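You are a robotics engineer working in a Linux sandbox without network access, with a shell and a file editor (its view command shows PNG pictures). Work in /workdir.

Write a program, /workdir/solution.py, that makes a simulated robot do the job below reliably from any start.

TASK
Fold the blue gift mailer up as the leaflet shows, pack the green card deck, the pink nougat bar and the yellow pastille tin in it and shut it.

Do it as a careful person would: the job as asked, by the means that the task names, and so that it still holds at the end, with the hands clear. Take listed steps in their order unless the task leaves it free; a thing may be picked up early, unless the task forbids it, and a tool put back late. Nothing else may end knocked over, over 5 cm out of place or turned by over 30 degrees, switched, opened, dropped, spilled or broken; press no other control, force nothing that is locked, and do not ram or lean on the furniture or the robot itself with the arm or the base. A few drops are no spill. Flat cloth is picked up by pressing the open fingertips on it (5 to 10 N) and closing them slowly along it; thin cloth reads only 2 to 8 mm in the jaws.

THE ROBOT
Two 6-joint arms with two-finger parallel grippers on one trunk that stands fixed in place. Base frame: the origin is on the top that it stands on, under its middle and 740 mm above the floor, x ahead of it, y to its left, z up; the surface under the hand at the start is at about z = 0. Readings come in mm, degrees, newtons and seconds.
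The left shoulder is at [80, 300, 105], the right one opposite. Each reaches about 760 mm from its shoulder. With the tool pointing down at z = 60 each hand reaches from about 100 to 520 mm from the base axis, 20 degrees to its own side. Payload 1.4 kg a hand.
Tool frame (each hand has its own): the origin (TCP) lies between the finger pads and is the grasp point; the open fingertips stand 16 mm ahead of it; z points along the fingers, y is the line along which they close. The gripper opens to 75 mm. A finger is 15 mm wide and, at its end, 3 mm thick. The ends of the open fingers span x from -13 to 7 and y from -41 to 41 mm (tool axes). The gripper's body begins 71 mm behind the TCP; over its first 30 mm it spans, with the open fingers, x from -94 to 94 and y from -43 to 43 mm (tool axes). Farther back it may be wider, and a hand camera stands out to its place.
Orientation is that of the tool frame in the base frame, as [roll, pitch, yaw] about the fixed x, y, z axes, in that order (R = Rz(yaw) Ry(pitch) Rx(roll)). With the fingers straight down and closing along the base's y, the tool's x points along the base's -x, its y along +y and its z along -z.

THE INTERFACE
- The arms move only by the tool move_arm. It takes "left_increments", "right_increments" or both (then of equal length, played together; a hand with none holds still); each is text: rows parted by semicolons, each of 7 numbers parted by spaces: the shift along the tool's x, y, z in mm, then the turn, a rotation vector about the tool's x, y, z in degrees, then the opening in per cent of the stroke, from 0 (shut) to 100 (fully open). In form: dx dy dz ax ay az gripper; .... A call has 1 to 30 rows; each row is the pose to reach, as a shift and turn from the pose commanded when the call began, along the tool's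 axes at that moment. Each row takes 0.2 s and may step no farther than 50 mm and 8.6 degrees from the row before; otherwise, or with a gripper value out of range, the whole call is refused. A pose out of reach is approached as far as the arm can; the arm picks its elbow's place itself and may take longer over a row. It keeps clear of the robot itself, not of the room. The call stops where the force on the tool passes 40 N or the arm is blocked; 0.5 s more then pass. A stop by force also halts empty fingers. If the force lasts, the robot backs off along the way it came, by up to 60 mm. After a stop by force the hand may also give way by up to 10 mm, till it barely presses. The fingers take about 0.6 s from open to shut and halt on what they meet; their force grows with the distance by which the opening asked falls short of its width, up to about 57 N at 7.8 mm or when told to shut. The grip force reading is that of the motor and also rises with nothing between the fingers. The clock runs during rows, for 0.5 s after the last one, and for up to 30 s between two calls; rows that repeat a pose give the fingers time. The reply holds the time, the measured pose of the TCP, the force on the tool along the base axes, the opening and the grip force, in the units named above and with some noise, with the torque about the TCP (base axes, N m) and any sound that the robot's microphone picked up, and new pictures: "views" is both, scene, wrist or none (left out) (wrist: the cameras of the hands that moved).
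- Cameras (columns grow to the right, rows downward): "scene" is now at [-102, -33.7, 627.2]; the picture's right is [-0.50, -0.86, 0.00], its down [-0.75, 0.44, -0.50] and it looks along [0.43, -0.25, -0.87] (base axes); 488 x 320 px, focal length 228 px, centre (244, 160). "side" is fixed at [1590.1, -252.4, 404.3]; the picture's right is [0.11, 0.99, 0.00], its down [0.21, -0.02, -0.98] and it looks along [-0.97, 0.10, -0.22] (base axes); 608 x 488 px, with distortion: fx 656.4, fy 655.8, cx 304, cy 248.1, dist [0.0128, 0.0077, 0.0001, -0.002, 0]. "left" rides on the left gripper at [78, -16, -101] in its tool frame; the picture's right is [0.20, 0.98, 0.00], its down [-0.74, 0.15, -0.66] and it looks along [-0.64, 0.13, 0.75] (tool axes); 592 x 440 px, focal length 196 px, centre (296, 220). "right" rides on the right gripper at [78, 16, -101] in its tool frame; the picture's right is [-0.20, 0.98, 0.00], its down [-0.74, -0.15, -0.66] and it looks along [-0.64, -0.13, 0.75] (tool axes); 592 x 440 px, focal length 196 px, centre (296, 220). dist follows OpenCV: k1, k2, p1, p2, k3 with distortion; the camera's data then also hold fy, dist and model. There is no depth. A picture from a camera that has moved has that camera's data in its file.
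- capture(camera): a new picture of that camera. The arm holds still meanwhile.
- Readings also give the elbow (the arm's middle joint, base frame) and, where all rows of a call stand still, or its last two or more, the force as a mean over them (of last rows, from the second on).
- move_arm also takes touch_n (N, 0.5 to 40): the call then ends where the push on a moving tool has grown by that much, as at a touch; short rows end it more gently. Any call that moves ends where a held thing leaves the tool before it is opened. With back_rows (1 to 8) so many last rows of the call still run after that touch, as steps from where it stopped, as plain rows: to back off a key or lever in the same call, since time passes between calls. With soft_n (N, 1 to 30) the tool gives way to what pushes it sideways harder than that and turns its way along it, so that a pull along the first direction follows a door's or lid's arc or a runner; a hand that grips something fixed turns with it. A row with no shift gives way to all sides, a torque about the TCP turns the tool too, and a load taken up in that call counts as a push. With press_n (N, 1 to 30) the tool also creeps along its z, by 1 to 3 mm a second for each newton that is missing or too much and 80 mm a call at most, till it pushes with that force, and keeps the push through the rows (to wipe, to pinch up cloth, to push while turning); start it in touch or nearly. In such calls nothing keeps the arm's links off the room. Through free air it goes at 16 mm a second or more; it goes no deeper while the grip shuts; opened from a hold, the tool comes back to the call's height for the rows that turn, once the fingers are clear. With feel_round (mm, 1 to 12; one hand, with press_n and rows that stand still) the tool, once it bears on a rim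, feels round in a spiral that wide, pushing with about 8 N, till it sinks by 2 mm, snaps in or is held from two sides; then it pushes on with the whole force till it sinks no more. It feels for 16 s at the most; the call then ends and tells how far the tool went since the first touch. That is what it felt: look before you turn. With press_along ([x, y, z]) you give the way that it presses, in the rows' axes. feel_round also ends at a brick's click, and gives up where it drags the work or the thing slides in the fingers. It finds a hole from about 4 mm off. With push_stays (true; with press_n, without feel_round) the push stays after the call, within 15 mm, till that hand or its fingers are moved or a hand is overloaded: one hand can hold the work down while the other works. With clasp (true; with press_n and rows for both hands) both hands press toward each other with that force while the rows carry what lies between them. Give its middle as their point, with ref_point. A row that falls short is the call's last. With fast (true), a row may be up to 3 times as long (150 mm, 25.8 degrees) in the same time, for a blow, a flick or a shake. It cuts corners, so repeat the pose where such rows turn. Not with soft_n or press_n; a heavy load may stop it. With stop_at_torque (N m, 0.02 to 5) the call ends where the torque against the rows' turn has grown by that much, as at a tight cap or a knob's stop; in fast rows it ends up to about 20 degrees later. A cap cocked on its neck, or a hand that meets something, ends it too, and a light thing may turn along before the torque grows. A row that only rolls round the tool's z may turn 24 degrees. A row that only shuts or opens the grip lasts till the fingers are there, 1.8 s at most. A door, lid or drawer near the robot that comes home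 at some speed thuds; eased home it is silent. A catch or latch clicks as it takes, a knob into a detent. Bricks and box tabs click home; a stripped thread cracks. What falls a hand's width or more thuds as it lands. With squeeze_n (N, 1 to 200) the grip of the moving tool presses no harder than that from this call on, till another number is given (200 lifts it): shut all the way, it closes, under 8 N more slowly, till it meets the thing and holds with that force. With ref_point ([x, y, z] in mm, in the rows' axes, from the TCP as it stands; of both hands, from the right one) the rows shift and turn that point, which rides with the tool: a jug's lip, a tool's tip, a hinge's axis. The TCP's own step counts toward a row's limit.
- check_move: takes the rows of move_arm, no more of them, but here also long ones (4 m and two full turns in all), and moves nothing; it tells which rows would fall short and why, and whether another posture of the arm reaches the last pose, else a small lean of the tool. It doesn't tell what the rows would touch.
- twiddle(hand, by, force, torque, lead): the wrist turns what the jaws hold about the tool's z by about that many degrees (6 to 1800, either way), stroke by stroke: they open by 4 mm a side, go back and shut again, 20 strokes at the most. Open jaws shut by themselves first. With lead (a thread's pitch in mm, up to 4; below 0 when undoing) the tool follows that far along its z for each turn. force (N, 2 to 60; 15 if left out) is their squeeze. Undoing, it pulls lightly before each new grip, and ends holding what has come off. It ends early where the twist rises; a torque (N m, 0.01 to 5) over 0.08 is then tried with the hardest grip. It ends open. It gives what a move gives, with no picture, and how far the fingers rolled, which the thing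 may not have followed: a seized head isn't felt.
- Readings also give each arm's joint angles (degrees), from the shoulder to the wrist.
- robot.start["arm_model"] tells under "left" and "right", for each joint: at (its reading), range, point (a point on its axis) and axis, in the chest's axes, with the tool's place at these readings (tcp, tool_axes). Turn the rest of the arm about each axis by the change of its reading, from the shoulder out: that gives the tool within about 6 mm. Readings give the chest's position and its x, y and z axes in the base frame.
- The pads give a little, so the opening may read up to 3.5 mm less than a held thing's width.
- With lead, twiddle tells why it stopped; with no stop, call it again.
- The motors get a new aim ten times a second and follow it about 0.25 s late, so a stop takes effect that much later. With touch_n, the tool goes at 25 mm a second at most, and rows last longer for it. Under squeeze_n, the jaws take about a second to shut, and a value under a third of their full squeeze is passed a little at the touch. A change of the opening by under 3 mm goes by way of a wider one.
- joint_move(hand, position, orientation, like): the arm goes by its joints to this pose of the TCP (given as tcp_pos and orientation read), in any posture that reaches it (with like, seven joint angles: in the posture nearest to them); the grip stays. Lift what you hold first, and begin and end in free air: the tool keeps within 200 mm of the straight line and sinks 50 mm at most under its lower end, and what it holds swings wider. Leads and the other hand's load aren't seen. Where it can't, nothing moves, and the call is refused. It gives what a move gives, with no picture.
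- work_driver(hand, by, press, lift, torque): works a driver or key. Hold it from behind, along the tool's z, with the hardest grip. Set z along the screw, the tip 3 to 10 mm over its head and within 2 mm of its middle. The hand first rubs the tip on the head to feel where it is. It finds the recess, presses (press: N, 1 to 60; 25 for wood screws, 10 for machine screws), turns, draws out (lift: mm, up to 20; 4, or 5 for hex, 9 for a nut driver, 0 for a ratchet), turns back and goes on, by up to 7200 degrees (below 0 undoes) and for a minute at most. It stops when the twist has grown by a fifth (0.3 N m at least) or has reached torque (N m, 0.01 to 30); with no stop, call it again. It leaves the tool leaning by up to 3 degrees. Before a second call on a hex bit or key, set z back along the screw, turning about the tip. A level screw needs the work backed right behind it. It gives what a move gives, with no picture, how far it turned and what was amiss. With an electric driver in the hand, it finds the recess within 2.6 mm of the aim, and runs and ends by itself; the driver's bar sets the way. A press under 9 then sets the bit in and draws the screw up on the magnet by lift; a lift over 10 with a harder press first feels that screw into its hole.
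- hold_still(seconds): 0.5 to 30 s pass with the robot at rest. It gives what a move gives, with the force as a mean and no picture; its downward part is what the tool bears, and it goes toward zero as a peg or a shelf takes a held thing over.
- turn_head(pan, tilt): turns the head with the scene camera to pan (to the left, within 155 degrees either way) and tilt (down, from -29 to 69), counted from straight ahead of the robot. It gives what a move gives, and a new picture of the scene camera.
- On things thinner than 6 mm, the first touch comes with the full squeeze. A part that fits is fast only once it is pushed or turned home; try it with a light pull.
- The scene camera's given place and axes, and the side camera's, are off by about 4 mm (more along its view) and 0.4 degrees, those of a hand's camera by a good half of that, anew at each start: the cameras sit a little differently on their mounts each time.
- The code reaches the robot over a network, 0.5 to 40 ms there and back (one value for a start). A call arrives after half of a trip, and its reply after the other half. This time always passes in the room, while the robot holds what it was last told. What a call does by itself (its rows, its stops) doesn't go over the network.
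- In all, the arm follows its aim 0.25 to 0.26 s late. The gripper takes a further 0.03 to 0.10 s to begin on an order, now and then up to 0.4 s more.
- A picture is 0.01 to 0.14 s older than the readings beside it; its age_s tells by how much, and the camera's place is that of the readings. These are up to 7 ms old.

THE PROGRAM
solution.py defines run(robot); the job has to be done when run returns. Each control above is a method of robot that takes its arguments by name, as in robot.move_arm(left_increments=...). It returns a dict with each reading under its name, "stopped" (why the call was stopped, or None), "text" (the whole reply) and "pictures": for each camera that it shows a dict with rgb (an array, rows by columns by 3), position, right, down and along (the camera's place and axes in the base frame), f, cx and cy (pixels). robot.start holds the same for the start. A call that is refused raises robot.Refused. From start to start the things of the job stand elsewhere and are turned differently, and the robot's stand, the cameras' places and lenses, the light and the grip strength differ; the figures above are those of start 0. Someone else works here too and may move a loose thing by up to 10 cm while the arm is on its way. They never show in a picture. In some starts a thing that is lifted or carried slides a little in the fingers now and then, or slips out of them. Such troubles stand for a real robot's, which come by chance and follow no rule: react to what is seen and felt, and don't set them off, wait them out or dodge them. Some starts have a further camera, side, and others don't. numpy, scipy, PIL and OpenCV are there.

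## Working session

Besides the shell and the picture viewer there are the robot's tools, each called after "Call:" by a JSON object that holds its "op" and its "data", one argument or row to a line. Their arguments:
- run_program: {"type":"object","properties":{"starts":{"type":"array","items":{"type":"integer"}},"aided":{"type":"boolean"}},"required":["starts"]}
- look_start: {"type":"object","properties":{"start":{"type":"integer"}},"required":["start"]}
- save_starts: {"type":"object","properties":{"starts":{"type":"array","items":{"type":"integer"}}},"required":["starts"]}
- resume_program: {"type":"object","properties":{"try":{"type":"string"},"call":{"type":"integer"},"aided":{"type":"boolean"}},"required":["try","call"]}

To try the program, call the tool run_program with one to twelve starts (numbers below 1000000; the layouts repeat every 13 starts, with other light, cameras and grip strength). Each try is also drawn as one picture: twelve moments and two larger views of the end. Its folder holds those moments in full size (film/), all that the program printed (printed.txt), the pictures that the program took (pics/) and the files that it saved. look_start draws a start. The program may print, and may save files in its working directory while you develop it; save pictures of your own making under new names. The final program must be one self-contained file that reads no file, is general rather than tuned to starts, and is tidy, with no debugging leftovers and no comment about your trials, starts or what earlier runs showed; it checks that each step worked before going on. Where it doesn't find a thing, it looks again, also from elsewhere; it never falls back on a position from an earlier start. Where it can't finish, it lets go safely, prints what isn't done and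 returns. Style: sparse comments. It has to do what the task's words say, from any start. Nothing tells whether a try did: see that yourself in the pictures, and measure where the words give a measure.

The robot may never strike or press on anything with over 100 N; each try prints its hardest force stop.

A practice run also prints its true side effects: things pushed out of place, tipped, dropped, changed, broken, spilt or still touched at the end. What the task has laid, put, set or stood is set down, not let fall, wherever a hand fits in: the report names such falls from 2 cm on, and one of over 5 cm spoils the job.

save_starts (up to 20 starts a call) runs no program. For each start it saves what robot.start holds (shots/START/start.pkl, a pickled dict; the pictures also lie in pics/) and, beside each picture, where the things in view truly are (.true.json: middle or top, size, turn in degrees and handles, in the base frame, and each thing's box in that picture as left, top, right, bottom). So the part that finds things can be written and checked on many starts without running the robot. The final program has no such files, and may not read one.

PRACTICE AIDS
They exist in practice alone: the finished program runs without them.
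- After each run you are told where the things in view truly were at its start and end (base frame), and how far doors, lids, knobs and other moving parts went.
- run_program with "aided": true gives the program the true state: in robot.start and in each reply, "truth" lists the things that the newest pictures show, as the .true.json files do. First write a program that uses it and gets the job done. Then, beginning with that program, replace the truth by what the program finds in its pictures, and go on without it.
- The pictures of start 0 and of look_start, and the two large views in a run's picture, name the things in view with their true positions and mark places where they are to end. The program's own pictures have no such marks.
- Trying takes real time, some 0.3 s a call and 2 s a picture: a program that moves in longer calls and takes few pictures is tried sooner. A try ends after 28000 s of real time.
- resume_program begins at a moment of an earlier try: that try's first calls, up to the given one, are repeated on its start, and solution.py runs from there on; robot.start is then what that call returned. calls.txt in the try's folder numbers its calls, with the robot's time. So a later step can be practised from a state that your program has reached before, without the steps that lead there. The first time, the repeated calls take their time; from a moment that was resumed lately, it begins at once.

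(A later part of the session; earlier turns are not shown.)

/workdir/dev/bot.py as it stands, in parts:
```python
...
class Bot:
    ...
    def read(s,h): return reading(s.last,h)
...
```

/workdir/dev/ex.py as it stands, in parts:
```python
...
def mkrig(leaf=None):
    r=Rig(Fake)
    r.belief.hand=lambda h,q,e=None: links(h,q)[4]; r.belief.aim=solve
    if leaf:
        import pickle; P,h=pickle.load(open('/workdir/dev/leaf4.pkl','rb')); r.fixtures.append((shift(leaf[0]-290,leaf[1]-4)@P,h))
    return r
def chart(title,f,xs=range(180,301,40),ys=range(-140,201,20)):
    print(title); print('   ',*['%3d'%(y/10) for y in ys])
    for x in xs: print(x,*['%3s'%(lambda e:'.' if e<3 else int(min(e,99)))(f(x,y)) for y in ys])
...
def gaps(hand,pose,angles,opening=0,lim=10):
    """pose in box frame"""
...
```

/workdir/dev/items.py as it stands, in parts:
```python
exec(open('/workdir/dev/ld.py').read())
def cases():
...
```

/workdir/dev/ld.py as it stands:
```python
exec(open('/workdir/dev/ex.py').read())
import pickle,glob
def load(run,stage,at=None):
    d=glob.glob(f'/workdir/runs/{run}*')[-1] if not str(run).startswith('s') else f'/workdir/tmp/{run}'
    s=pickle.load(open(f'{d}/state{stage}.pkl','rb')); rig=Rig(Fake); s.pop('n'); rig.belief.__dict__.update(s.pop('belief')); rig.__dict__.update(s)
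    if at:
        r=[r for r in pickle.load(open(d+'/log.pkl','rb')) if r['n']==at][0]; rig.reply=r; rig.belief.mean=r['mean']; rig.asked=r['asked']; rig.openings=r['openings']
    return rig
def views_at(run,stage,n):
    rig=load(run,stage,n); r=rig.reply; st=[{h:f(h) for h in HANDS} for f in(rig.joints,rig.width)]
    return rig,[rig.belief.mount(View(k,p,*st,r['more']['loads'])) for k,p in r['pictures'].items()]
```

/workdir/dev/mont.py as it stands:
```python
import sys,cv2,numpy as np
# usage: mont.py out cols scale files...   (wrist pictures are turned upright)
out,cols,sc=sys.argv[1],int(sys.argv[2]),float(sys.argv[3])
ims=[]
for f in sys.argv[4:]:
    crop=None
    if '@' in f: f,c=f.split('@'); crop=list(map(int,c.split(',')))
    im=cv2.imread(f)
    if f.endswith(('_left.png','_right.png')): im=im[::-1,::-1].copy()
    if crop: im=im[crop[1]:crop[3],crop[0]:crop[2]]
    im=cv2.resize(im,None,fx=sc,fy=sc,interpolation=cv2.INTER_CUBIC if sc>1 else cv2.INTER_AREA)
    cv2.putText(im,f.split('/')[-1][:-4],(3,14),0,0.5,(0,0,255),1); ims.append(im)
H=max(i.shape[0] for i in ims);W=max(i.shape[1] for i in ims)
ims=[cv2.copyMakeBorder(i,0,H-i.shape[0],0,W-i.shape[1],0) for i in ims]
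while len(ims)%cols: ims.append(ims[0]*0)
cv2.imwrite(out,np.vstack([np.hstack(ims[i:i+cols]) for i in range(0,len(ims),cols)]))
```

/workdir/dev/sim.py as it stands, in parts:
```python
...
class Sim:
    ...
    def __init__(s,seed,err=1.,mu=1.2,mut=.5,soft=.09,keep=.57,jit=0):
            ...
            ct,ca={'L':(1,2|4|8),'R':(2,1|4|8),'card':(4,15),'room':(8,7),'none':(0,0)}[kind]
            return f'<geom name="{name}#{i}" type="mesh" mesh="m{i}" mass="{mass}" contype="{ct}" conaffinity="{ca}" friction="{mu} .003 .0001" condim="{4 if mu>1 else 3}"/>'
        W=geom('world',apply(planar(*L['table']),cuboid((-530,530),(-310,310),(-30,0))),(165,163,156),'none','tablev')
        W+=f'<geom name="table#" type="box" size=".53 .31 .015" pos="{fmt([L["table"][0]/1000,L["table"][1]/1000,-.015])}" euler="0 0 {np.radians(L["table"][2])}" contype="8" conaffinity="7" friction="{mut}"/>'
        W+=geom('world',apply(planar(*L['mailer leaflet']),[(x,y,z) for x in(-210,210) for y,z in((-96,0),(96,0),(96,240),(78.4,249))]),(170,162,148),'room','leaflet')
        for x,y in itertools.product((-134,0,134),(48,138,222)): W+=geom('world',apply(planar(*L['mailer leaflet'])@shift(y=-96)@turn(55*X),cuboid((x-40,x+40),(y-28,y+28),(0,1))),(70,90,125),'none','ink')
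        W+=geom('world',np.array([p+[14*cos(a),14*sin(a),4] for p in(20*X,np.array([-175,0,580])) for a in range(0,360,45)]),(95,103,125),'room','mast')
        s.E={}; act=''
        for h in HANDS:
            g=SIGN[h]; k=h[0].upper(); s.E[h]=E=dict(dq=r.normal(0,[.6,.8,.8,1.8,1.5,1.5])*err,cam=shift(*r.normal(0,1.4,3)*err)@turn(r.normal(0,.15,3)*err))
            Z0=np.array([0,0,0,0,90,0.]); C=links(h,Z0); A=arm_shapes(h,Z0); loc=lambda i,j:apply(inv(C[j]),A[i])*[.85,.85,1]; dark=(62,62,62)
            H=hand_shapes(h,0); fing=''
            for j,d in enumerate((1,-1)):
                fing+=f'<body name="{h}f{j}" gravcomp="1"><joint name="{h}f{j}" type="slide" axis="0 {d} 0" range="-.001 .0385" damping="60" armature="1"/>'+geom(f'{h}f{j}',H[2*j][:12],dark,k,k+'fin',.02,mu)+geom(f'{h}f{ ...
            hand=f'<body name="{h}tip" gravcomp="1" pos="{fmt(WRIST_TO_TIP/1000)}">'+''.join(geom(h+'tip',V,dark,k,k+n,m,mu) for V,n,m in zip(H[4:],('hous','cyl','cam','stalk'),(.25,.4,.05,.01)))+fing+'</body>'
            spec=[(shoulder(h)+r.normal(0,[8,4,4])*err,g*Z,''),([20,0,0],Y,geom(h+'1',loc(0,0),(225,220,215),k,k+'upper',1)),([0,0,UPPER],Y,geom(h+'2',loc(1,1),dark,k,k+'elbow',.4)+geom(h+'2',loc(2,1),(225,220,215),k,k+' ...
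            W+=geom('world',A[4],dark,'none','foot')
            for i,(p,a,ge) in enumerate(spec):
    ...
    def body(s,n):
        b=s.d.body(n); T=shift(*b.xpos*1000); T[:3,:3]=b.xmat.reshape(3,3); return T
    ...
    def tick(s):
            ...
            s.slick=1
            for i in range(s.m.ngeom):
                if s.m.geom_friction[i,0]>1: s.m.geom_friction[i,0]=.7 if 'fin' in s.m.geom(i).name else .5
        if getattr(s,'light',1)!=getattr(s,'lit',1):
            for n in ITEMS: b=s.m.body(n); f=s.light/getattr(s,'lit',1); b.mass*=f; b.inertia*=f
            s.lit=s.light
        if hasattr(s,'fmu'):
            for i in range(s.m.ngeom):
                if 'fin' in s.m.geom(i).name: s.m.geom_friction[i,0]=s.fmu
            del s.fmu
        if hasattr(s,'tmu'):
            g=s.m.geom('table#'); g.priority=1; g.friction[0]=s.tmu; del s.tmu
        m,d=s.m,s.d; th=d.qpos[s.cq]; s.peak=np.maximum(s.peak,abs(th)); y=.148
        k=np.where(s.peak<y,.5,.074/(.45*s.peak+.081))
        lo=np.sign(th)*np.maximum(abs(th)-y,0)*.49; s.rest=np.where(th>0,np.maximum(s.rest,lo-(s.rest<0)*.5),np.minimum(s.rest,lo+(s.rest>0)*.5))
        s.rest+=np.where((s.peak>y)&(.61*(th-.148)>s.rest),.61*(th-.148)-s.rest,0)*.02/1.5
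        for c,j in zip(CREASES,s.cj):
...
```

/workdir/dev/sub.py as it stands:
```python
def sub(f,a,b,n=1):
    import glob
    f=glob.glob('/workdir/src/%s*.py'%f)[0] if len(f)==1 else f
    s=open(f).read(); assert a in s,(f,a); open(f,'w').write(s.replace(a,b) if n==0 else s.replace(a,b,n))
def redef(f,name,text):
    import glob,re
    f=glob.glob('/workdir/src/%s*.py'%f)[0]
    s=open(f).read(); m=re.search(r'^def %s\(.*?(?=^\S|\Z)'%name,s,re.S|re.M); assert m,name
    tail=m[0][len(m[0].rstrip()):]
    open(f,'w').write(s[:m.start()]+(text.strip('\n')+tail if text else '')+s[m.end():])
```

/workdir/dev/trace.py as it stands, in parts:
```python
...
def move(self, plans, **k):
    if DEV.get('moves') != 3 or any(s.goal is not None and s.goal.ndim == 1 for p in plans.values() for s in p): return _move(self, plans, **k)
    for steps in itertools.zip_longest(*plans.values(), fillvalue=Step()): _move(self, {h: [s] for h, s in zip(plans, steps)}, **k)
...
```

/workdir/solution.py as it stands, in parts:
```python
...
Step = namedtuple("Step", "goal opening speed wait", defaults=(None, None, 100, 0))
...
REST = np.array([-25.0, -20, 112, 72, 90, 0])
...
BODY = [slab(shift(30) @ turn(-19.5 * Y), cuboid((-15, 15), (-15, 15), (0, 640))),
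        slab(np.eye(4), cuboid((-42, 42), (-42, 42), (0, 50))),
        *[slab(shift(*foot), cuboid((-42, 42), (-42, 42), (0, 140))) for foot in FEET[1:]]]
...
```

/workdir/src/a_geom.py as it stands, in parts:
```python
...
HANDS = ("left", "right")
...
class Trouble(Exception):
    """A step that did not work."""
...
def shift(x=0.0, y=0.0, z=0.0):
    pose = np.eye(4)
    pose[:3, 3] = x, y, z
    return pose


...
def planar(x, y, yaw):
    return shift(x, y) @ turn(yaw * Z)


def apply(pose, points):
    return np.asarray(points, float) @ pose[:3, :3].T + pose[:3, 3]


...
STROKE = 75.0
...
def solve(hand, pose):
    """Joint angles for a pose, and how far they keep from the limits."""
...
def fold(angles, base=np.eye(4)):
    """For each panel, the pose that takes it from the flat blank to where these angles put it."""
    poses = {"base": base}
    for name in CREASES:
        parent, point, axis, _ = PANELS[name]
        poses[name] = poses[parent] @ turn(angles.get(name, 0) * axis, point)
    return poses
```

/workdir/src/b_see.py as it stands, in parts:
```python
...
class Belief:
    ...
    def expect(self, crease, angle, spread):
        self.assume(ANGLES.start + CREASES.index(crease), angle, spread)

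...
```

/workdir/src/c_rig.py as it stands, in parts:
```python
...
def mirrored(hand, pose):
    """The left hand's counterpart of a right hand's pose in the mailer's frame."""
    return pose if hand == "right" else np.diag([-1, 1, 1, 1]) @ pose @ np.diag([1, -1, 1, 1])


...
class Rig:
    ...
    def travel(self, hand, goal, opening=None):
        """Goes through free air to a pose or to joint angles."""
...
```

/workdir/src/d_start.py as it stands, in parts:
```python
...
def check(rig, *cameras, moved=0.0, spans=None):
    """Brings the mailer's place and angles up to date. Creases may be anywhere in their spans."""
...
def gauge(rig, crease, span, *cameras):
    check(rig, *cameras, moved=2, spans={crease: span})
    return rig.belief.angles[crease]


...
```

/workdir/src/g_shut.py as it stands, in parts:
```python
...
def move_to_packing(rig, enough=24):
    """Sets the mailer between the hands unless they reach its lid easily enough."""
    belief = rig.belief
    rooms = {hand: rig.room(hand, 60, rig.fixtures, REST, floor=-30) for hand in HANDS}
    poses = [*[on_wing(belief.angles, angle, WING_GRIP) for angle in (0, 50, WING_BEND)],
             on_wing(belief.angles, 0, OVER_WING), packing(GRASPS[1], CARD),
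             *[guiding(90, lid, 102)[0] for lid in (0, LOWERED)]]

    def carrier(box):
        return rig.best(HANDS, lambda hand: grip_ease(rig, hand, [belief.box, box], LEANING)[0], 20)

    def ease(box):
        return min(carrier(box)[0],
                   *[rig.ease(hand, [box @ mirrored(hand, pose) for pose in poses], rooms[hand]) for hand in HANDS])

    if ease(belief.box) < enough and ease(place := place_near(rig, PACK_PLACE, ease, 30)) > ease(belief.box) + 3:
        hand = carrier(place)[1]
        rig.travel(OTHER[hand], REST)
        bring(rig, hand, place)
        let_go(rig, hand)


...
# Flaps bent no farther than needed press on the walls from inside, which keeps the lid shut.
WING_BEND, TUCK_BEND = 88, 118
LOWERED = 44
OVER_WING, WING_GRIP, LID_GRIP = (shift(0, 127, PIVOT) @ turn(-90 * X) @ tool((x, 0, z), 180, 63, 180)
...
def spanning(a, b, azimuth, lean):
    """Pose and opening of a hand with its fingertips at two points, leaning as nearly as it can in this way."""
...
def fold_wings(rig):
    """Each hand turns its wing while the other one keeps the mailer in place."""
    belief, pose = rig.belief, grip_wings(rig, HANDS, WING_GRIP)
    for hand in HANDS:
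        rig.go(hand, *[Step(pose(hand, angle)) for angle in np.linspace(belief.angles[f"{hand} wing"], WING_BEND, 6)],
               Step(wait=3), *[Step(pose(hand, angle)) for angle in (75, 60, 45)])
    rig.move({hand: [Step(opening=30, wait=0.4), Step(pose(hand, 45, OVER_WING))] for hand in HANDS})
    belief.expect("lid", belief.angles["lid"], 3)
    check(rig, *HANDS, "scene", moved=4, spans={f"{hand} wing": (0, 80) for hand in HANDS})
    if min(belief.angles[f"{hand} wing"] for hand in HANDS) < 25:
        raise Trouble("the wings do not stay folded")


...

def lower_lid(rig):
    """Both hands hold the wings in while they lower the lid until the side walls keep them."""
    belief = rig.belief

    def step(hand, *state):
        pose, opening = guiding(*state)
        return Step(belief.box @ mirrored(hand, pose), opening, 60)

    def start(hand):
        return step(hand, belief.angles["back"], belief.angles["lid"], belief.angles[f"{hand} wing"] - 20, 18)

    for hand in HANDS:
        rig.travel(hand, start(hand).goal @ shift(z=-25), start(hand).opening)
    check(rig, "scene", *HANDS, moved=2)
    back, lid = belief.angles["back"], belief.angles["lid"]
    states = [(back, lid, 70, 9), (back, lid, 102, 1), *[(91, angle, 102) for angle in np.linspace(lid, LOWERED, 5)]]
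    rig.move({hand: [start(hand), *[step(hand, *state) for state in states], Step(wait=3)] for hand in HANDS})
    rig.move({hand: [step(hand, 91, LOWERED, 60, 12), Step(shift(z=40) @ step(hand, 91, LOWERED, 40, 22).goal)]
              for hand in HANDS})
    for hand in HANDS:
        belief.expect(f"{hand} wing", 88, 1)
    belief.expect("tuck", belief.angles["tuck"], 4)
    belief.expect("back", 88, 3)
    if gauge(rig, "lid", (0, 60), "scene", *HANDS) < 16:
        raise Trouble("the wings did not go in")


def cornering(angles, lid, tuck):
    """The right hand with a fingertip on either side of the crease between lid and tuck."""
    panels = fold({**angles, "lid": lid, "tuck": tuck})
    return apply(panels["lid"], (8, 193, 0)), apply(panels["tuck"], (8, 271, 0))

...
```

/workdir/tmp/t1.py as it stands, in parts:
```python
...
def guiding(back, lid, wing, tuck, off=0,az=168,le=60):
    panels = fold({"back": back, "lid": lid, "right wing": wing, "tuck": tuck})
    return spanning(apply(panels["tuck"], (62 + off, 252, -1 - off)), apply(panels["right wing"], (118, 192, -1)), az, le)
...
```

```bash
cd /workdir; cat > tmp/e.py <<'E'
exec(open('/workdir/dev/sub.py').read())
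redef('g','guiding','''def guiding(back, lid, wing=100, tuck=96, off=0):
    """The right hand with one fingertip on its wing and the other on the tuck, or that far off it."""
    panels = fold({"back": back, "lid": lid, "right wing": wing, "tuck": tuck})
    return spanning(apply(panels["tuck"], (65 + off, 256, -1 - off)), apply(panels["right wing"], (118, 192, -1)),
                    174, 48)
''')
redef('g','lower_lid','''def lower_lid(rig):
    """Both hands hold the wings in while they lower the lid until the side walls keep them.

    They bear on the tuck, since a push from behind would only slide the light mailer along the table."""
    belief = rig.belief

    def step(hand, *state):
        pose, opening = guiding(*state)
        return Step(belief.box @ mirrored(hand, pose), min(opening, STROKE), 60)

    def start(hand, off):
        angles = belief.angles
        return step(hand, angles["back"], angles["lid"], angles[f"{hand} wing"] - 20, angles["tuck"], off)

    move_to_packing(rig, 4)
    for hand in HANDS:
        rig.travel(hand, shift(z=20) @ start(hand, 12).goal @ shift(z=-10), start(hand, 12).opening)
    check(rig, "scene", *HANDS, moved=2)
    back, lid = belief.angles["back"], belief.angles["lid"]
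    states = [(back, lid, 35, 80), (back, lid, 50), (back, lid, 75), (back, lid),
              *[(91, angle) for angle in np.linspace(lid, LOWERED, 5)]]
    rig.move({hand: [start(hand, 8), *[step(hand, *state) for state in states], Step(wait=3)] for hand in HANDS})
    ends = {hand: step(hand, 91, LOWERED - 8, 60, 60, 10) for hand in HANDS}
    rig.move({hand: [end, Step(shift(z=40) @ end.goal)] for hand, end in ends.items()})
    for hand in HANDS:
        belief.expect(f"{hand} wing", 88, 1)
    belief.expect("tuck", belief.angles["tuck"], 4)
    belief.expect("back", 88, 3)
    if gauge(rig, "lid", (0, 60), "scene", *HANDS) < 16:
        raise Trouble("the wings did not go in")
''')
sub('g','guiding(90, lid, 102)[0]','guiding(90, lid)[0]')
E
python tmp/e.py; for o in "light=1" "light=.35 tmu=.3 fmu=.4 stiff=1.3"; do ./rs 3 18 18 moves=3 $o;  ./so 3 18 16 130 | sed 's/ d\[[^]]*\] F\[[^]]*\]//g'; done; ./mk 18 20 076_start3 moves=3
```

```text
m 387 t638 l o49.9 r o49.9 | 245 -24 2 -100 0 B88 T81 lw77 rw76
m 388 t639 l o43.3 r o43.3 | 245 -24 2 -100 0 T74 lw102 rw103
m 389 t640 l o43.5 r o43.4 | 245 -24 2 -100 0 B91 L6 lw100
m 390 t641 l o43.5 r o43.4 | 244 -24 2 -100 0 L16 T76 lw98 rw101
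m 391 t642 l o43.5 r o43.4 | 244 -24 2 -100 0 L27 rw102
m 392 t644 l o43.5 r o43.4 | 244 -24 2 -100 0 L38 lw101
m 393 t645 l o43.5 r o43.4 | 244 -24 2 -100 0 L49
m 394 t648 l o43.5 r o43.4 | 244 -24 2 -100 0 L51 T78 lw99
m 395 t649 l o69.9 r o69.9 | 245 -23 2 -100 0 L38 T61 lw88 rw88
m 396 t650 l o69.9 r o69.9 | 245 -23 2 -100 0
 fit 399 slr 0.99 box [241.9 -23.1 -99.4] t0 l[0.7 2. 0.7] r[-0.5 3. -0.6] F 85/85 B 87/91 L 45/38 T 54/61 lw 88/88 rw 88/88
 hits {'Lfin-tuck': 7, 'Rfin-tuck': 6, 'Rfin-right wing': 5, 'Lfin-left wing': 6}
== done 18 call 399 t650 cpu8
ALL DONE
end t650.4 {} box [241.9 -23.1 -99.4] t0 l[0.7 2. 0.7] r[-0.5 3. -0.6] F 85/85 B 87/91 L 45/38 T 54/61 lw 88/88 rw 88/88
items ([245.2, -40.3, 11.1], -95.0, 0) ([249.9, -35.5, 27.1], 83.4, 0) ([251.9, -35.5, 43.1], 83.5, 0)
m 387 t638 l o49.9 r o49.9 | 246 -24 2 -100 0 B89 T79 lw75 rw75
m 388 t639 l o43.3 r o43.3 | 245 -23 2 -100 0 L4 T70 lw104 rw104
m 389 t640 l o43.5 r o43.4 | 245 -23 2 -100 0 B91 L8 lw101 rw101
m 390 t641 l o43.5 r o43.5 | 245 -23 2 -100 0 L18 lw99
m 391 t642 l o43.5 r o43.4 | 245 -23 2 -100 0 L30
m 392 t644 l o43.5 r o43.5 | 245 -24 2 -100 0 L41 lw101 rw104
m 393 t645 l o43.5 r o43.4 | 246 -24 2 -100 0 L53 T69
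m 394 t648 l o43.5 r o43.4 | 247 -24 2 -100 0 lw99
m 395 t649 l o69.9 r o69.9 | 249 -24 2 -100 0 L41 T61 lw88 rw88
m 396 t650 l o69.9 r o69.9 | 249 -24 2 -100 0
 fit 399 slr 0.98 box [245. -23.6 -99.5] t0 l[0.7 3.1 0.8] r[-0.5 4. -0.6] F 85/85 B 88/91 L 46/41 T 56/61 lw 88/88 rw 88/88
 hits {'Lfin-tuck': 5, 'Rfin-tuck': 4, 'Rfin-right wing': 4, 'Lfin-left wing': 5}
== done 18 call 399 t650 cpu8
ALL DONE
end t650.4 {} box [245. -23.6 -99.5] t0 l[0.7 3.1 0.8] r[-0.5 4. -0.6] F 85/85 B 88/91 L 46/41 T 56/61 lw 88/88 rw 88/88
items ([246.3, -39.3, 11.1], -94.8, 0) ([249.1, -35.2, 27.2], 84.2, 0) ([249.2, -36.2, 43.2], 83.0, 0)
resume at call 378
```

Call:
{"op": "resume_program", "data": {
  "try": "076_start3",
  "call": 378,
  "aided": true
}}

```text
start 3: the program ran to its end; ended at 740 s after 21 calls; force stops 0; side effects: none; picture: runs/077_start3/film.png
truly, at the start (base frame, mm): blue gift mailer middle [184.0, 52.0, 2.0], turned -112.0 degrees; green card deck middle [422.0, 190.0, 8.0], turned 55.0 degrees; blue gift mailer inside top [188.0, 50.0, 3.0], turned -112.0 degrees; pink nougat bar middle [229.0, -412.0, 8.0], turned 85.0 degrees; yellow pastille tin middle [254.0, -214.0, 8.0], turned 125.0 degrees; mailer leaflet middle [428.0, -342.0, 133.0], turned -94.0 degrees; blue gift mailer left inner wall middle [262.0, 246.0, 2.0], turned to 0.0 degrees (shut 90.0, open 0.0); blue gift mailer left wall top middle [248.0, 209.0, 2.0], turned to 0.0 degrees (shut 90.0, open 0.0); blue gift mailer right lid wing middle [309.0, -116.0, 2.0], turned to 0.0 degrees (shut 90.0, open 0.0); blue gift mailer left back ear middle [309.0, 124.0, 2.0], turned to 0.0 degrees (shut 90.0, open 0.0); blue gift mailer left outer wall middle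 [233.0, 172.0, 2.0], turned to -0.0 degrees (shut 90.0, open 0.0); blue gift mailer left lid wing middle [391.0, 86.0, 2.0], turned to 0.0 degrees (shut 90.0, open 0.0); blue gift mailer right back ear middle [224.0, -87.0, 2.0], turned to 0.0 degrees (shut 90.0, open 0.0); blue gift mailer right inner wall middle [106.0, -142.0, 2.0], turned to 0.0 degrees (shut 90.0, open 0.0); blue gift mailer right wall top middle [121.0, -106.0, 2.0], turned to 0.0 degrees (shut 90.0, open 0.0); blue gift mailer left front ear middle [144.0, 191.0, 2.0], turned to -0.0 degrees (shut 90.0, open 0.0)
truly, at the end (base frame, mm): blue gift mailer middle [125.0, -2.0, 2.0], turned -102.0 degrees; green card deck middle [131.0, -2.0, 11.0], turned -102.0 degrees; blue gift mailer inside top [129.0, -3.0, 3.0], turned -102.0 degrees; pink nougat bar middle [131.0, -3.0, 27.0], turned 77.0 degrees; yellow pastille tin middle [73.0, -467.0, 8.0], turned 0.0 degrees; blue gift mailer right lid wing middle [146.0, -110.0, 127.0], turned to 46.0 degrees (shut 90.0, open 0.0); blue gift mailer left lid wing middle [189.0, 86.0, 127.0], turned to 47.6 degrees (shut 90.0, open 0.0); blue gift mailer tuck flap middle [164.0, -11.0, 197.0], turned to 59.5 degrees (shut 90.0, open 0.0); blue gift mailer lid middle [187.0, -16.0, 127.0], turned to 1.6 degrees (shut 90.0, open 0.0); blue gift mailer right wall top middle [105.0, -90.0, 75.0], turned to 87.5 degrees (shut 90.0, open 0.0); blue gift mailer left wall top middle [144.0, 86.0, 75.0], turned to 89.7 degrees (shut 90.0, open 0.0); blue gift mailer right back ear middle [138.0, -97.0, 39.0], turned to 89.4 degrees (shut 90.0, open 0.0); blue gift mailer left back ear middle [177.0, 79.0, 39.0], turned to 89.4 degrees (shut 90.0, open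 0.0); blue gift mailer right outer wall middle [105.0, -93.0, 38.0], turned to 89.6 degrees (shut 90.0, open 0.0); blue gift mailer right inner wall middle [106.0, -86.0, 39.0], turned to 92.0 degrees (shut 90.0, open 0.0); blue gift mailer left inner wall middle [143.0, 82.0, 39.0], turned to 89.7 degrees (shut 90.0, open 0.0)
truly, parts that move: blue gift mailer left inner wall turns from 90 (shut) to 0 (open) degrees: 0 at the start, 0 to 89.7 on the way, 89.7 at the end; blue gift mailer left wall top turns from 90 (shut) to 0 (open) degrees: 0 at the start, 0 to 89.8 on the way, 89.7 at the end; blue gift mailer right lid wing turns from 90 (shut) to 0 (open) degrees: 0 at the start, 0 to 85.1 on the way, 46 at the end; blue gift mailer left back ear turns from 90 (shut) to 0 (open) degrees: 0 at the start, 0 to 89.4 on the way, 89.4 at the end; blue gift mailer left outer wall turns from 90 (shut) to 0 (open) degrees: -0 at the start, -0 to 89.6 on the way, 89.6 at the end; blue gift mailer left lid wing turns from 90 (shut) to 0 (open) degrees: 0 at the start, 0 to 87.7 on the way, 47.6 at the end; blue gift mailer right back ear turns from 90 (shut) to 0 (open) degrees: 0 at the start, 0 to 89.4 on the way, 89.4 at the end; blue gift mailer right inner wall turns from 90 (shut) to 0 (open) degrees: 0 at the start, 0 to 92 on the way, 92 at the end
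failed
```

```bash
cd /workdir; ./so last 18 52 170
```

```text
== 18 lead the wings in
> move_to_packing 4 call 378 t712
m 379 t716 l d[0 0 0] F[-2 0 -2] o75.0 | 234 -34 2 -102 0 T60 lbe89 lw47 lt90 rfe89 rbe89 rw43 ro90 rt88 ri92
m 380 t721 r d[-3 0 1] F[-2 0 -2] o75.0 | 234 -34 2 -102 0 lo90
fit 383 slr 0.96 box [237.8 -28. -101.5] err [3.8 6. 0.5] z2 t0 F 85/nan B 84/nan T 62/60 lw 46/47 rw 43/43
m 384 t723 l d[-1 0 2] F[0 0 1] o75.0 r d[-1 0 1] F[2 -1 1] o75.0 | 234 -34 2 -102 0
m 385 t724 l d[0 -1 1] F[1 0 1] o67.1 r d[0 1 2] F[0 0 0] o67.3 | 234 -33 2 -102 0 L5 T64
m 386 t725 l d[0 -1 2] F[2 -1 1] o57.9 r d[2 1 3] F[1 -1 2] o57.6 | 234 -33 2 -102 0 L9 T67 rw46
m 387 t726 l d[0 1 0] F[4 0 1] o49.9 r d[0 -1 -1] F[1 -1 1] o49.7 | 214 -27 2 -103 0 L3 T61 lw52 li90 rw51
m 388 t728 l d[0 0 -1] F[2 0 0] o42.9 r d[0 0 0] F[-1 -2 2] o42.7 | 198 -19 2 -101 0 lw48 rw47
m 389 t729 l d[2 0 -1] F[2 -1 0] o42.9 r d[1 0 0] F[2 0 1] o42.7 | 183 -16 2 -102 0
m 390 t730 l d[2 0 -1] F[-1 1 0] o42.9 r d[1 0 1] F[2 0 1] o42.9 | 174 -13 2 -103 0
m 391 t731 l d[0 0 -1] F[2 1 0] o42.9 r d[0 1 0] F[0 -1 0] o42.7 | 158 -9 2 -103 0
m 392 t732 l d[-1 1 1] F[-1 1 0] o42.9 r d[1 0 0] F[0 0 0] o42.7 | 143 -6 2 -102 0
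m 393 t733 l d[-1 0 1] F[2 1 1] o42.9 r d[0 1 1] F[0 0 0] o42.7 | 131 -3 2 -103 0
m 394 t737 l d[-1 0 1] F[1 0 1] o42.9 r d[0 1 2] F[0 1 0] o42.7 | 130 -3 2 -103 0
m 395 t738 l d[-2 0 -1] F[-1 0 -1] o69.7 r d[0 0 -1] F[-2 1 -2] o69.7 | 125 -2 2 -102 0 L2
m 396 t740 l d[-1 1 0] F[-2 -1 -1] o69.7 r d[-1 0 -1] F[-1 0 -2] o69.7 | 125 -2 2 -102 0
 fit 399 slr 0.08 box [236.5 -29.2 -101.3] err [111.5 -27.2 0.7] z2 t0 F 85/nan B 88/nan L 60/2 T 61/60 lw 88/48 rw 88/46
 fit 399 slr 0.23 box [207.6 -11.3 -98. ] err [82.6 -9.3 4. ] z2 t0 F 85/nan B 91/nan L 48/2 T 61/60 lw 88/48 rw 88/46
 fit 399 slr 0.24 box [209.5 -16.5 -103.6] err [84.5 -14.5 -1.6] z2 t0 F 85/nan B 94/nan L 46/2 T 60/60 lw 88/48 rw 88/46
FAILED ['run:2176', 'lower_lid:2040', 'gauge:1029', 'check:1024'] Trouble('the mailer is not as it should be')
end t739.5 {} box [237.8 -28. -101.5] err [112.8 -26. 0.5] z2 t0 F 85/nan B 88/nan T 62/60 lw 88/48 rw 88/46
items ([131.0, -2.0, 11.0], -102.0, 0) ([131.0, -3.0, 27.0], 77.0, 0) ([73.0, -467.0, 8.0], 0.0, 0)
```

```bash
cd /workdir; cat > tmp/e.py <<'E'
exec(open('/workdir/dev/sub.py').read())
sub('/workdir/dev/sim.py',"s.m.geom_friction[i,0]=s.fmu","s.m.geom_friction[i,0]=s.fmu; s.m.geom_priority[i]=2")
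E
python tmp/e.py; for o in "light=.35 fmu=.3" "light=.35 fmu=.15" "light=.35 tmu=.3 fmu=.3" "light=.35 fmu=.01"  "light=.35 fmu=.3 stiff=1.6"; do ./rs 3 18 18 moves=3 $o;  echo $o; ./so 3 18 36 130 | grep -E "m 38[5-9]|m 393"| sed 's/.*|//g' | tr '\n' ';'; echo; done; grep -o '<default>.*</default>' dev/sim.py
```

```text
failed
light=.35 fmu=.3
 246 -23 2 -100 0 B87 L2 T68; 246 -23 2 -100 0 B91 T64; 245 -23 2 -100 0 L6 T61 lw61 rw61; 225 -18 2 -100 0 L3 lw49 rw48; 224 -18 2 -100 0 L10; 184 -7 18 -100 18;
failed
light=.35 fmu=.15
 246 -23 2 -100 0 B89 L2 T64; 246 -23 2 -100 0 B91 L4 T62; 236 -22 3 -101 1 T60 lw52 rw51; 229 -18 2 -101 1 L5 lw49 rw48; 218 -16 2 -101 0 L8; 182 -7 17 -100 16;
failed
light=.35 tmu=.3 fmu=.3
 246 -24 2 -100 0 B87 L2 T68; 246 -24 2 -100 0 B91 T64; 229 -20 2 -100 0 T60 lw50 rw50; 219 -17 2 -100 0 B88 rw48; 218 -17 2 -100 0 B91 L6; 152 -1 2 -100 0 B91;
failed
light=.35 fmu=.01
 246 -23 2 -100 0 B89 L2 T64; 246 -23 2 -100 0 B91 L4; 236 -19 3 -97 1 T60 lw50 rw51; 218 -13 2 -98 0 L2 lw49 rw48; 209 -6 2 -94 0; 175 8 2 -76 0 L5 rw65;
failed
light=.35 fmu=.3 stiff=1.6
 246 -23 2 -100 0 B87 L2 T68; 246 -23 2 -100 0 B91 T64; 245 -23 2 -100 0 L6 T61 lw61 rw61; 224 -18 2 -100 0 L3 lw48 rw48; 223 -18 2 -100 0 L9; 184 -8 18 -100 18;
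<default><geom solref=".005 1" solimp=".98 .999 .0005"/></default>
```

```bash
cd /workdir; cat > tmp/t1.py <<'E'
exec(open('/workdir/dev/ld.py').read())
rig=mkrig()
def guiding(lid, wing, reach, off,az=168,le=60):
    panels = fold({"back": 84, "lid": lid, "right wing": wing})
    return spanning(apply(panels["lid"], (60 + 2*off, 224-off, -2 - off)), apply(panels["right wing"], (reach, 187, -1)), az, le)
A=dict(load('074',18).belief.angles)
room=rig.room('right',60,BODY,REST,floor=0)
for az,le in ((168,60),(180,60),(180,48),(180,70)):
    S=[(0,32,137,14),(0,55,137,8),(0,90,137,6),(0,106,122,1),(25,106,120,0),(54,106,114,0),(48,60,120,14)]
    G=[guiding(*s,az,le) for s in S]
    print(az,le)
    for s,(p,o) in zip(S,G): print('  ',round(o),solve('right',planar(260,0,-90)@p)[0].round().astype(int),gaps('right',p,{**A,'lid':s[0],'right wing':max(50,s[1],88*(s[0]>9)),'tuck':61},round(o),6))
    chart('guide',lambda x,y:rig.ease('right',[planar(x,y,-90)@p for p,o in G],room),range(210,301,30),range(-60,61,20))
E
python tmp/t1.py
```

```text
168 60
   65 [10 18 91 80 51 49] {}
   74 [ 10  12 100  72  45  57] {'fin-lid': 4, 'fin-rw': -1}
   73 [ 10  -5 127  39  36  90] {'fin-lid': 2, 'fin-tuck': 4, 'fin-rw': -1}
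   58 [ 13  -9 132  25  38  89] {'fin-lid': -2, 'fin-tuck': -2, 'fin-rw': 0}
   57 [ 14 -18 148   1  37  78] {'fin-lid': -2, 'fin-tuck': -3, 'fin-rw': 0}
   53 [ 14 -16 155 -14  29  51] {'fin-lid': -1, 'fin-tuck': -1, 'fin-rw': 1}
   56 [  7 -18 151   4  31  64] {}
guide
     -6  -4  -2   0   2   4   6
210   .  11  17  22  22  20   9
240   .   8  13  18  23  27  16
270   .   3   8  13  17  22  23
300   .   .   .   5  10  14  18
180 60
   65 [ 9 25 88 86 46 42] {}
   74 [ 9 17 99 76 40 51] {'fin-lid': 4, 'fin-rw': -1}
   73 [  9  -3 128  37  31  88] {'fin-lid': 3, 'fin-tuck': 5, 'fin-rw': 0}
   58 [ 11  -4 131  23  31  86] {'fin-lid': -2, 'fin-tuck': -2, 'fin-rw': 0}
   57 [ 12  -9 143   4  26  71] {'fin-lid': -2, 'fin-tuck': -1, 'fin-rw': 0}
   53 [ 14  -6 142   8  21  34] {'fin-lid': 1, 'fin-tuck': 1, 'fin-rw': 0}
   56 [  6  -7 143  15  21  51] {}
guide
     -6  -4  -2   0   2   4   6
210   .   .   7  13  20  21   9
240   .   .   .   7  13  19  16
270   .   .   .   .   6  11  16
300   .   .   .   .   .   .   6
180 48
   65 [11 17 91 79 52 51] {}
   74 [ 11  10 101  70  48  60] {'fin-lid': 4, 'fin-rw': -1}
   73 [ 12  -8 126  41  43  93] {'fin-lid': 2, 'fin-tuck': 3, 'fin-rw': -1}
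   58 [ 14 -11 132  26  42  90] {'fin-lid': -2, 'fin-tuck': -2, 'fin-rw': 0}
   57 [ 13 -15 146   2  33  76] {'fin-lid': -2, 'fin-tuck': -2, 'fin-rw': 0}
   53 [ 14  -5 140  11  21  31] {'fin-lid': 1, 'fin-tuck': 1, 'fin-rw': 0}
   56 [  6 -13 148   8  26  58] {}
guide
     -6  -4  -2   0   2   4   6
210   6  13  18  24  29  18   8
240   5  10  15  20  25  25  15
270   .   5  10  15  19  24  21
300   .   .   4   8  12  16  20
180 70
   65 [ 8 32 84 94 40 33] {}
   74 [ 8 25 95 84 34 40] {'fin-lid': 5, 'fin-rw': -1}
   73 [  8   3 129  35  22  83] {'fin-lid': 3, 'fin-rw': 0}
   58 [ 10   2 130  22  22  82] {'fin-lid': -1, 'fin-tuck': -1, 'fin-rw': 1}
   57 [ 11  -4 140   8  21  66] {'fin-lid': -1, 'fin-tuck': -1, 'fin-rw': 1}
   53 [ 14  -7 143   6  22  35] {'fin-lid': 1, 'fin-tuck': 1, 'fin-rw': 0}
   56 [  6  -2 139  22  19  44] {}
guide
     -6  -4  -2   0   2   4   6
210   .   .   .   .   6  14   3
240   .   .   .   .   .   5  11
270   .   .   .   .   .   .   .
300   .   .   .   .   .   .   .
```

```bash
cd /workdir; cat > tmp/e.py <<'E'
exec(open('/workdir/dev/sub.py').read())
sub('/workdir/dev/sim.py',"        for h in HANDS:\n            b=d.body(h+' inner')","        if all(s.lock.values()): m.dof_frictionloss[s.cd[:2]]=getattr(s,'stuck',.1)\n        for h in HANDS:\n            b=d.body(h+' inner')")
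sub('g','WING_BEND, TUCK_BEND = 88, 118\nLOWERED = 44','WING_BEND, TUCK_BEND = 94, 118\nLOWERED = 56')
sub('g','(75, 60, 45)])','(78, 64, 50)])')
sub('g','pose(hand, 45, OVER_WING)','pose(hand, 50, OVER_WING)')
redef('g','guiding','''def guiding(back, lid, wing=106, spot=119, off=1):
    """The right hand with one fingertip on a spot of its wing and the other that far behind the lid."""
    panels = fold({"back": back, "lid": lid, "right wing": wing})
    return spanning(apply(panels["lid"], (60 + 2 * off, 224 - off, -2 - off)),
                    apply(panels["right wing"], (spot, 187, -1)), 158 + lid / 4, 50)
''')
redef('g','lower_lid','''def lower_lid(rig):
    """Both hands hold the wings in while they lower the lid until the side walls keep them.

    The wings are first pushed at their very ends, since more force would slide the light mailer away."""
    belief = rig.belief

    def step(hand, *state):
        pose, opening = guiding(belief.angles["back"], *state)
        return Step(belief.box @ mirrored(hand, pose), min(opening, STROKE), 70)

    def start(hand):
        return step(hand, belief.angles["lid"], min(50, belief.angles[f"{hand} wing"]) - 20, 138, 15)

    move_to_packing(rig, 4)
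    for hand in HANDS:
        rig.travel(hand, *start(hand)[:2])
    check(rig, "scene", *HANDS, moved=2)
    lid = belief.angles["lid"]
    states = [*[(lid, wing, 138, 8) for wing in (45, 60, 75, 90, 100)], *zip(np.linspace(lid, LOWERED, 6))]
    rig.move({hand: [start(hand), *[step(hand, *state) for state in states], Step(wait=3)] for hand in HANDS})
    ends = {hand: step(hand, LOWERED - 22, 60, 125, 14) for hand in HANDS}
    rig.move({hand: [step(hand, LOWERED, 80), end, Step(shift(z=30) @ end.goal)] for hand, end in ends.items()})
    for hand in HANDS:
        belief.expect(f"{hand} wing", 88, 1)
    belief.expect("back", belief.angles["back"], 3)
    if gauge(rig, "lid", (0, 60), "scene", *HANDS) < 16:
        raise Trouble("the wings did not go in")
''')
sub('g','*[guiding(90, lid)[0] for lid in (0, LOWERED)]]','*[guiding(85, *state)[0] for state in ((0, 30, 138, 15), (0, 90, 138), (LOWERED,), (34, 60, 125, 14))]]')
E
python tmp/e.py; ./rs 3 16 17 light=.35 fmu=.6; ./so 3 17 5 200 | head -1; for o in "fmu=.3" "fmu=.02" "tmu=.3 fmu=.3" "fmu=.3 stiff=1.6" "fmu=1 light=1"; do ./rs 3 18 18 moves=3 $o;  echo $o; ./so 3 18 36 130 | grep -E "^m"| tail -n +4 | sed 's/.*|//g;s/ 2 -[0-9]* 0//' | tr '\n' ';'; echo; done
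```

```text
fit 378 lrs 1.00 box [243.4 -24.5 -99.1] t0 l[-0.1 1.7 1.4] r[-0.7 1.7 0.5] F 85/85 B 85/85 T 62/62 lw 50/51 rw 50/50
fmu=.3
 247 -24; 247 -24 lw63 rw64; 247 -24 lw77 rw78; 247 -24 lw91 rw92; 247 -24 lw101 rw102; 248 -24 L4 lw106 rw108; 248 -24 B90 L7 lw108; 248 -24 L15 rw110; 248 -24 L26; 248 -24 L37 lw105 rw107; 248 -24 L49; 248 -24; 248 -24 lw89 rw89; 248 -24 L35; 248 -24;
fmu=.02
 247 -24; 247 -24 lw63 rw64; 247 -24 lw77 rw78; 247 -24 lw91 rw92; 247 -24 lw101 rw101; 247 -24 L3 lw106 rw108; 247 -24 B90 L5 lw108; 247 -24 L15 rw110; 247 -24 L26 lw106; 245 -24 17 -100 16 L19 rw108; 247 -24 9 -100 8 L43 lw104 rw106; 247 -24 9 -100 8; 247 -24 9 -100 8 lw89 rw89; 248 -24 L29; 248 -24;
tmu=.3 fmu=.3
 247 -24; 246 -24 lw63 rw64; 246 -24 lw77 rw78; 246 -24 lw91 rw92; 246 -24 lw101 rw102; 249 -26 L4 lw103 rw111; 249 -26 B90 L6 rw112; 248 -26 L16; 248 -26 L27; 248 -26 L37 lw101 rw111; 248 -26 L49; 247 -26 lw99; 246 -22 L47 lw89 rw89; 245 -22 L35; 245 -22;
fmu=.3 stiff=1.6
 247 -24; 247 -24 lw63 rw63; 247 -24 lw77 rw77; 247 -24 lw90 rw92; 247 -24 lw100 rw102; 249 -25 L4 lw103 rw109; 249 -25 B91 L6 lw105 rw110; 249 -25 L15; 248 -25 L26; 248 -25 L37 lw103 rw108; 248 -25 L49; 248 -25 lw102; 248 -24 4 -100 2 L47 lw88 rw88; 248 -24 L35; 248 -24;
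fmu=1 light=1
 247 -24; 247 -24 lw64 rw64; 247 -24 lw77 rw78; 247 -24 lw91 rw92; 247 -24 lw100 rw102; 251 -27 L6 rw112; 251 -27 B88 L12 lw103; 251 -27 B91 L19; 251 -27 L29; 251 -28 L39 lw100; 251 -28 L50 lw98; 250 -28; 252 -28 lw89 rw89; 252 -28 L37; 252 -28;
```

```bash
cd /workdir; ./mk 18 20 076_start3 moves=3
```

```text
resume at call 378
```

Call:
{"op": "resume_program", "data": {
  "try": "076_start3",
  "call": 378,
  "aided": true
}}

```text
start 3: the program ran to its end; ended at 773 s after 44 calls; force stops 0; side effects: none; picture: runs/078_start3/film.png
truly, at the start (base frame, mm): blue gift mailer middle [184.0, 52.0, 2.0], turned -112.0 degrees; green card deck middle [422.0, 190.0, 8.0], turned 55.0 degrees; blue gift mailer inside top [188.0, 50.0, 3.0], turned -112.0 degrees; pink nougat bar middle [229.0, -412.0, 8.0], turned 85.0 degrees; yellow pastille tin middle [254.0, -214.0, 8.0], turned 125.0 degrees; mailer leaflet middle [428.0, -342.0, 133.0], turned -94.0 degrees; blue gift mailer left inner wall middle [262.0, 246.0, 2.0], turned to 0.0 degrees (shut 90.0, open 0.0); blue gift mailer left wall top middle [248.0, 209.0, 2.0], turned to 0.0 degrees (shut 90.0, open 0.0); blue gift mailer right lid wing middle [309.0, -116.0, 2.0], turned to 0.0 degrees (shut 90.0, open 0.0); blue gift mailer left back ear middle [309.0, 124.0, 2.0], turned to 0.0 degrees (shut 90.0, open 0.0); blue gift mailer left outer wall middle [233.0, 172.0, 2.0], turned to -0.0 degrees (shut 90.0, open 0.0); blue gift mailer left lid wing middle [391.0, 86.0, 2.0], turned to 0.0 degrees (shut 90.0, open 0.0); blue gift mailer right back ear middle [224.0, -87.0, 2.0], turned to 0.0 degrees (shut 90.0, open 0.0); blue gift mailer right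 inner wall middle [106.0, -142.0, 2.0], turned to 0.0 degrees (shut 90.0, open 0.0); blue gift mailer right wall top middle [121.0, -106.0, 2.0], turned to 0.0 degrees (shut 90.0, open 0.0); blue gift mailer left front ear middle [144.0, 191.0, 2.0], turned to -0.0 degrees (shut 90.0, open 0.0)
truly, at the end (base frame, mm): blue gift mailer middle [247.0, -34.0, 2.0], turned -103.0 degrees; green card deck middle [252.0, -33.0, 11.0], turned -103.0 degrees; blue gift mailer inside top [251.0, -35.0, 3.0], turned -103.0 degrees; pink nougat bar middle [252.0, -34.0, 27.0], turned 76.0 degrees; yellow pastille tin middle [73.0, -467.0, 8.0], turned 0.0 degrees; blue gift mailer lid middle [248.0, -34.0, 73.0], turned to 90.1 degrees (shut 90.0, open 0.0); blue gift mailer tuck flap middle [197.0, -22.0, 39.0], turned to 89.3 degrees (shut 90.0, open 0.0); blue gift mailer front wall middle [191.0, -21.0, 38.0], turned to 84.8 degrees (shut 90.0, open 0.0); blue gift mailer right wall top middle [227.0, -122.0, 75.0], turned to 86.9 degrees (shut 90.0, open 0.0); blue gift mailer right lid wing middle [230.0, -114.0, 46.0], turned to 89.2 degrees (shut 90.0, open 0.0); blue gift mailer right front ear middle [195.0, -114.0, 39.0], turned to 89.5 degrees (shut 90.0, open 0.0); blue gift mailer left wall top middle [267.0, 54.0, 75.0], turned to 89.1 degrees (shut 90.0, open 0.0); blue gift mailer right inner wall middle [228.0, -118.0, 39.0], turned to 92.6 degrees (shut 90.0, open 0.0); blue gift mailer right outer wall middle [227.0, -125.0, 38.0], turned to 89.6 degrees (shut 90.0, open 0.0); blue gift mailer left lid wing middle [267.0, 46.0, 46.0], turned to 89.2 degrees (shut 90.0, open 0.0); blue gift mailer left front ear middle [235.0, 61.0, 39.0], turned to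 89.5 degrees (shut 90.0, open 0.0)
truly, parts that move: blue gift mailer left inner wall turns from 90 (shut) to 0 (open) degrees: 0 at the start, 0 to 90.3 on the way, 90.3 at the end; blue gift mailer left wall top turns from 90 (shut) to 0 (open) degrees: 0 at the start, 0 to 89.8 on the way, 89.1 at the end; blue gift mailer right lid wing turns from 90 (shut) to 0 (open) degrees: 0 at the start, 0 to 109.4 on the way, 89.2 at the end; blue gift mailer left back ear turns from 90 (shut) to 0 (open) degrees: 0 at the start, 0 to 89.4 on the way, 89.4 at the end; blue gift mailer left outer wall turns from 90 (shut) to 0 (open) degrees: -0 at the start, -0 to 89.6 on the way, 89.6 at the end; blue gift mailer left lid wing turns from 90 (shut) to 0 (open) degrees: 0 at the start, 0 to 111.4 on the way, 89.2 at the end; blue gift mailer right back ear turns from 90 (shut) to 0 (open) degrees: 0 at the start, 0 to 89.4 on the way, 89.4 at the end; blue gift mailer right inner wall turns from 90 (shut) to 0 (open) degrees: 0 at the start, 0 to 92.6 on the way, 92.6 at the end
```

```bash
cd /workdir; ./so last 18 52 170 | sed 's/ d\[[^]]*\] F\[[^]]*\]//g'
```

```text
== 18 lead the wings in
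> move_to_packing 4 call 378 t712
m 379 t717 l o63.4 | 234 -34 2 -102 0 T60 lbe89 lw47 lo90 lt90 li90 rbe89 rw43 ro90 rt88
m 380 t721 r o63.4 | 234 -34 2 -102 0 ri92
fit 383 slr 0.97 box [238.4 -29.6 -101.4] err [4.4 4.4 0.6] z2 t0 F 84/nan B 84/nan T 61/60 lw 46/47 rw 44/43
m 384 t722 l o63.4 r o63.4 | 234 -34 2 -102 0 rfe89
m 385 t723 l o74.4 r o73.9 | 234 -34 2 -102 0 rw48
m 386 t725 l o74.4 r o73.9 | 234 -34 2 -102 0 lfe89 lw61 rw63
m 387 t726 l o74.4 r o73.9 | 234 -34 2 -102 0 lw76 rw78
m 388 t727 l o74.4 r o73.9 | 234 -34 2 -102 0 lw90 rw93
m 389 t728 l o74.4 r o73.7 | 234 -34 2 -102 0 lw101 rw103
m 390 t730 l o55.7 r o55.4 | 239 -33 2 -102 0 L4 lw107 rw107
m 391 t731 l o55.7 r o55.7 | 238 -33 2 -102 0 L12
m 392 t732 l o55.7 r o55.7 | 238 -33 2 -103 0 L16 lw111 rw109
m 393 t734 l o55.7 r o55.7 | 238 -33 2 -103 0 L24
m 394 t735 l o55.7 r o55.4 | 238 -33 2 -103 0 L35 rw107
m 395 t736 l o55.7 r o55.4 | 239 -34 2 -103 0 L46
m 396 t740 l o55.7 r o55.4 | 239 -34 2 -103 0
m 397 t742 l o61.6 r o61.6 | 238 -34 2 -103 0 lw88 rw88
m 398 t744 l o61.6 r o61.6 | 238 -34 2 -103 0 L30
m 399 t745 l o61.6 r o61.6 | 238 -34 2 -103 0
 fit 402 slr 0.91 box [240.3 -28.4 -102.2] err [2.3 5.6 0.8] z2 t0 F 84/nan B 84/nan L 45/30 T 61/60 lw 88/88 rw 88/88
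== done 18 call 402 t745 cpu1
== 19 shut the lid
m 403 t748 l o61.6 | 238 -34 2 -103 0 F85 B91
m 404 t753 r o74.6 | 238 -34 2 -103 0
fit 406 sr 0.81 box [240.7 -28.6 -101.8] err [2.7 5.4 1.2] z2 t0 F 84/85 B 90/91 L 31/30 T 61/60 lw 88/88 rw 88/88
m 407 t754 r o74.6 | 238 -33 2 -103 0
m 408 t756 r o61.8 | 238 -33 2 -103 0 L35 T75
m 409 t757 r o55.0 | 238 -33 2 -103 0 L40 T86
m 410 t758 r o48.6 | 240 -34 2 -103 0 L43 T102
m 411 t759 r o39.4 | 245 -33 2 -103 0 L48 T111
m 412 t760 r o39.4 | 246 -33 2 -103 0 L58
m 413 t761 r o42.9 | 248 -34 2 -103 0 L63 T106
m 414 t764 r o72.4 | 247 -34 2 -103 0 T103
m 415 t764 r o72.4 | 247 -34 2 -103 0 L72 T101
m 416 t765 r o72.4 | 247 -34 2 -103 0 L79 T97
m 417 t766 r o72.4 | 247 -34 2 -103 0 L90 T90
m 418 t771 r o72.4 | 247 -34 2 -103 0
m 419 t772 r o72.4 | 247 -34 2 -103 0
m 420 t773 r o72.4 | 247 -34 2 -103 0
 fit 422 sr 0.98 box [245.6 -28.8 -102.1] err [-1.4 5.2 0.9] z2 t0 F 90/85 B 90/91 L 92/90 T 90/89 lw 88/89 rw 88/89 ri 90/93
== done 19 call 422 t773 cpu0
ALL DONE
end t773.3 {} box [245.6 -28.8 -102.1] err [-1.4 5.2 0.9] z2 t0 F 90/85 B 90/91 L 92/90 T 90/89 lw 88/89 rw 88/89 ri 90/93
items ([252.0, -33.0, 11.0], -103.0, 0) ([252.0, -34.0, 27.0], 76.0, 0) ([73.0, -467.0, 8.0], 0.0, 0)
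```

```bash
cd /workdir; rm -f tmp/a.png; python dev/mont.py tmp/a.png 3 .8 runs/078_start3/ov_402_l.jpg runs/078_start3/ov_402_s.jpg runs/078_start3/ov_406_r.jpg runs/078_start3/ov_406_s.jpg runs/078_start3/ov_422_r.jpg runs/078_start3/ov_422_s.jpg
```

```text
(no output)
```

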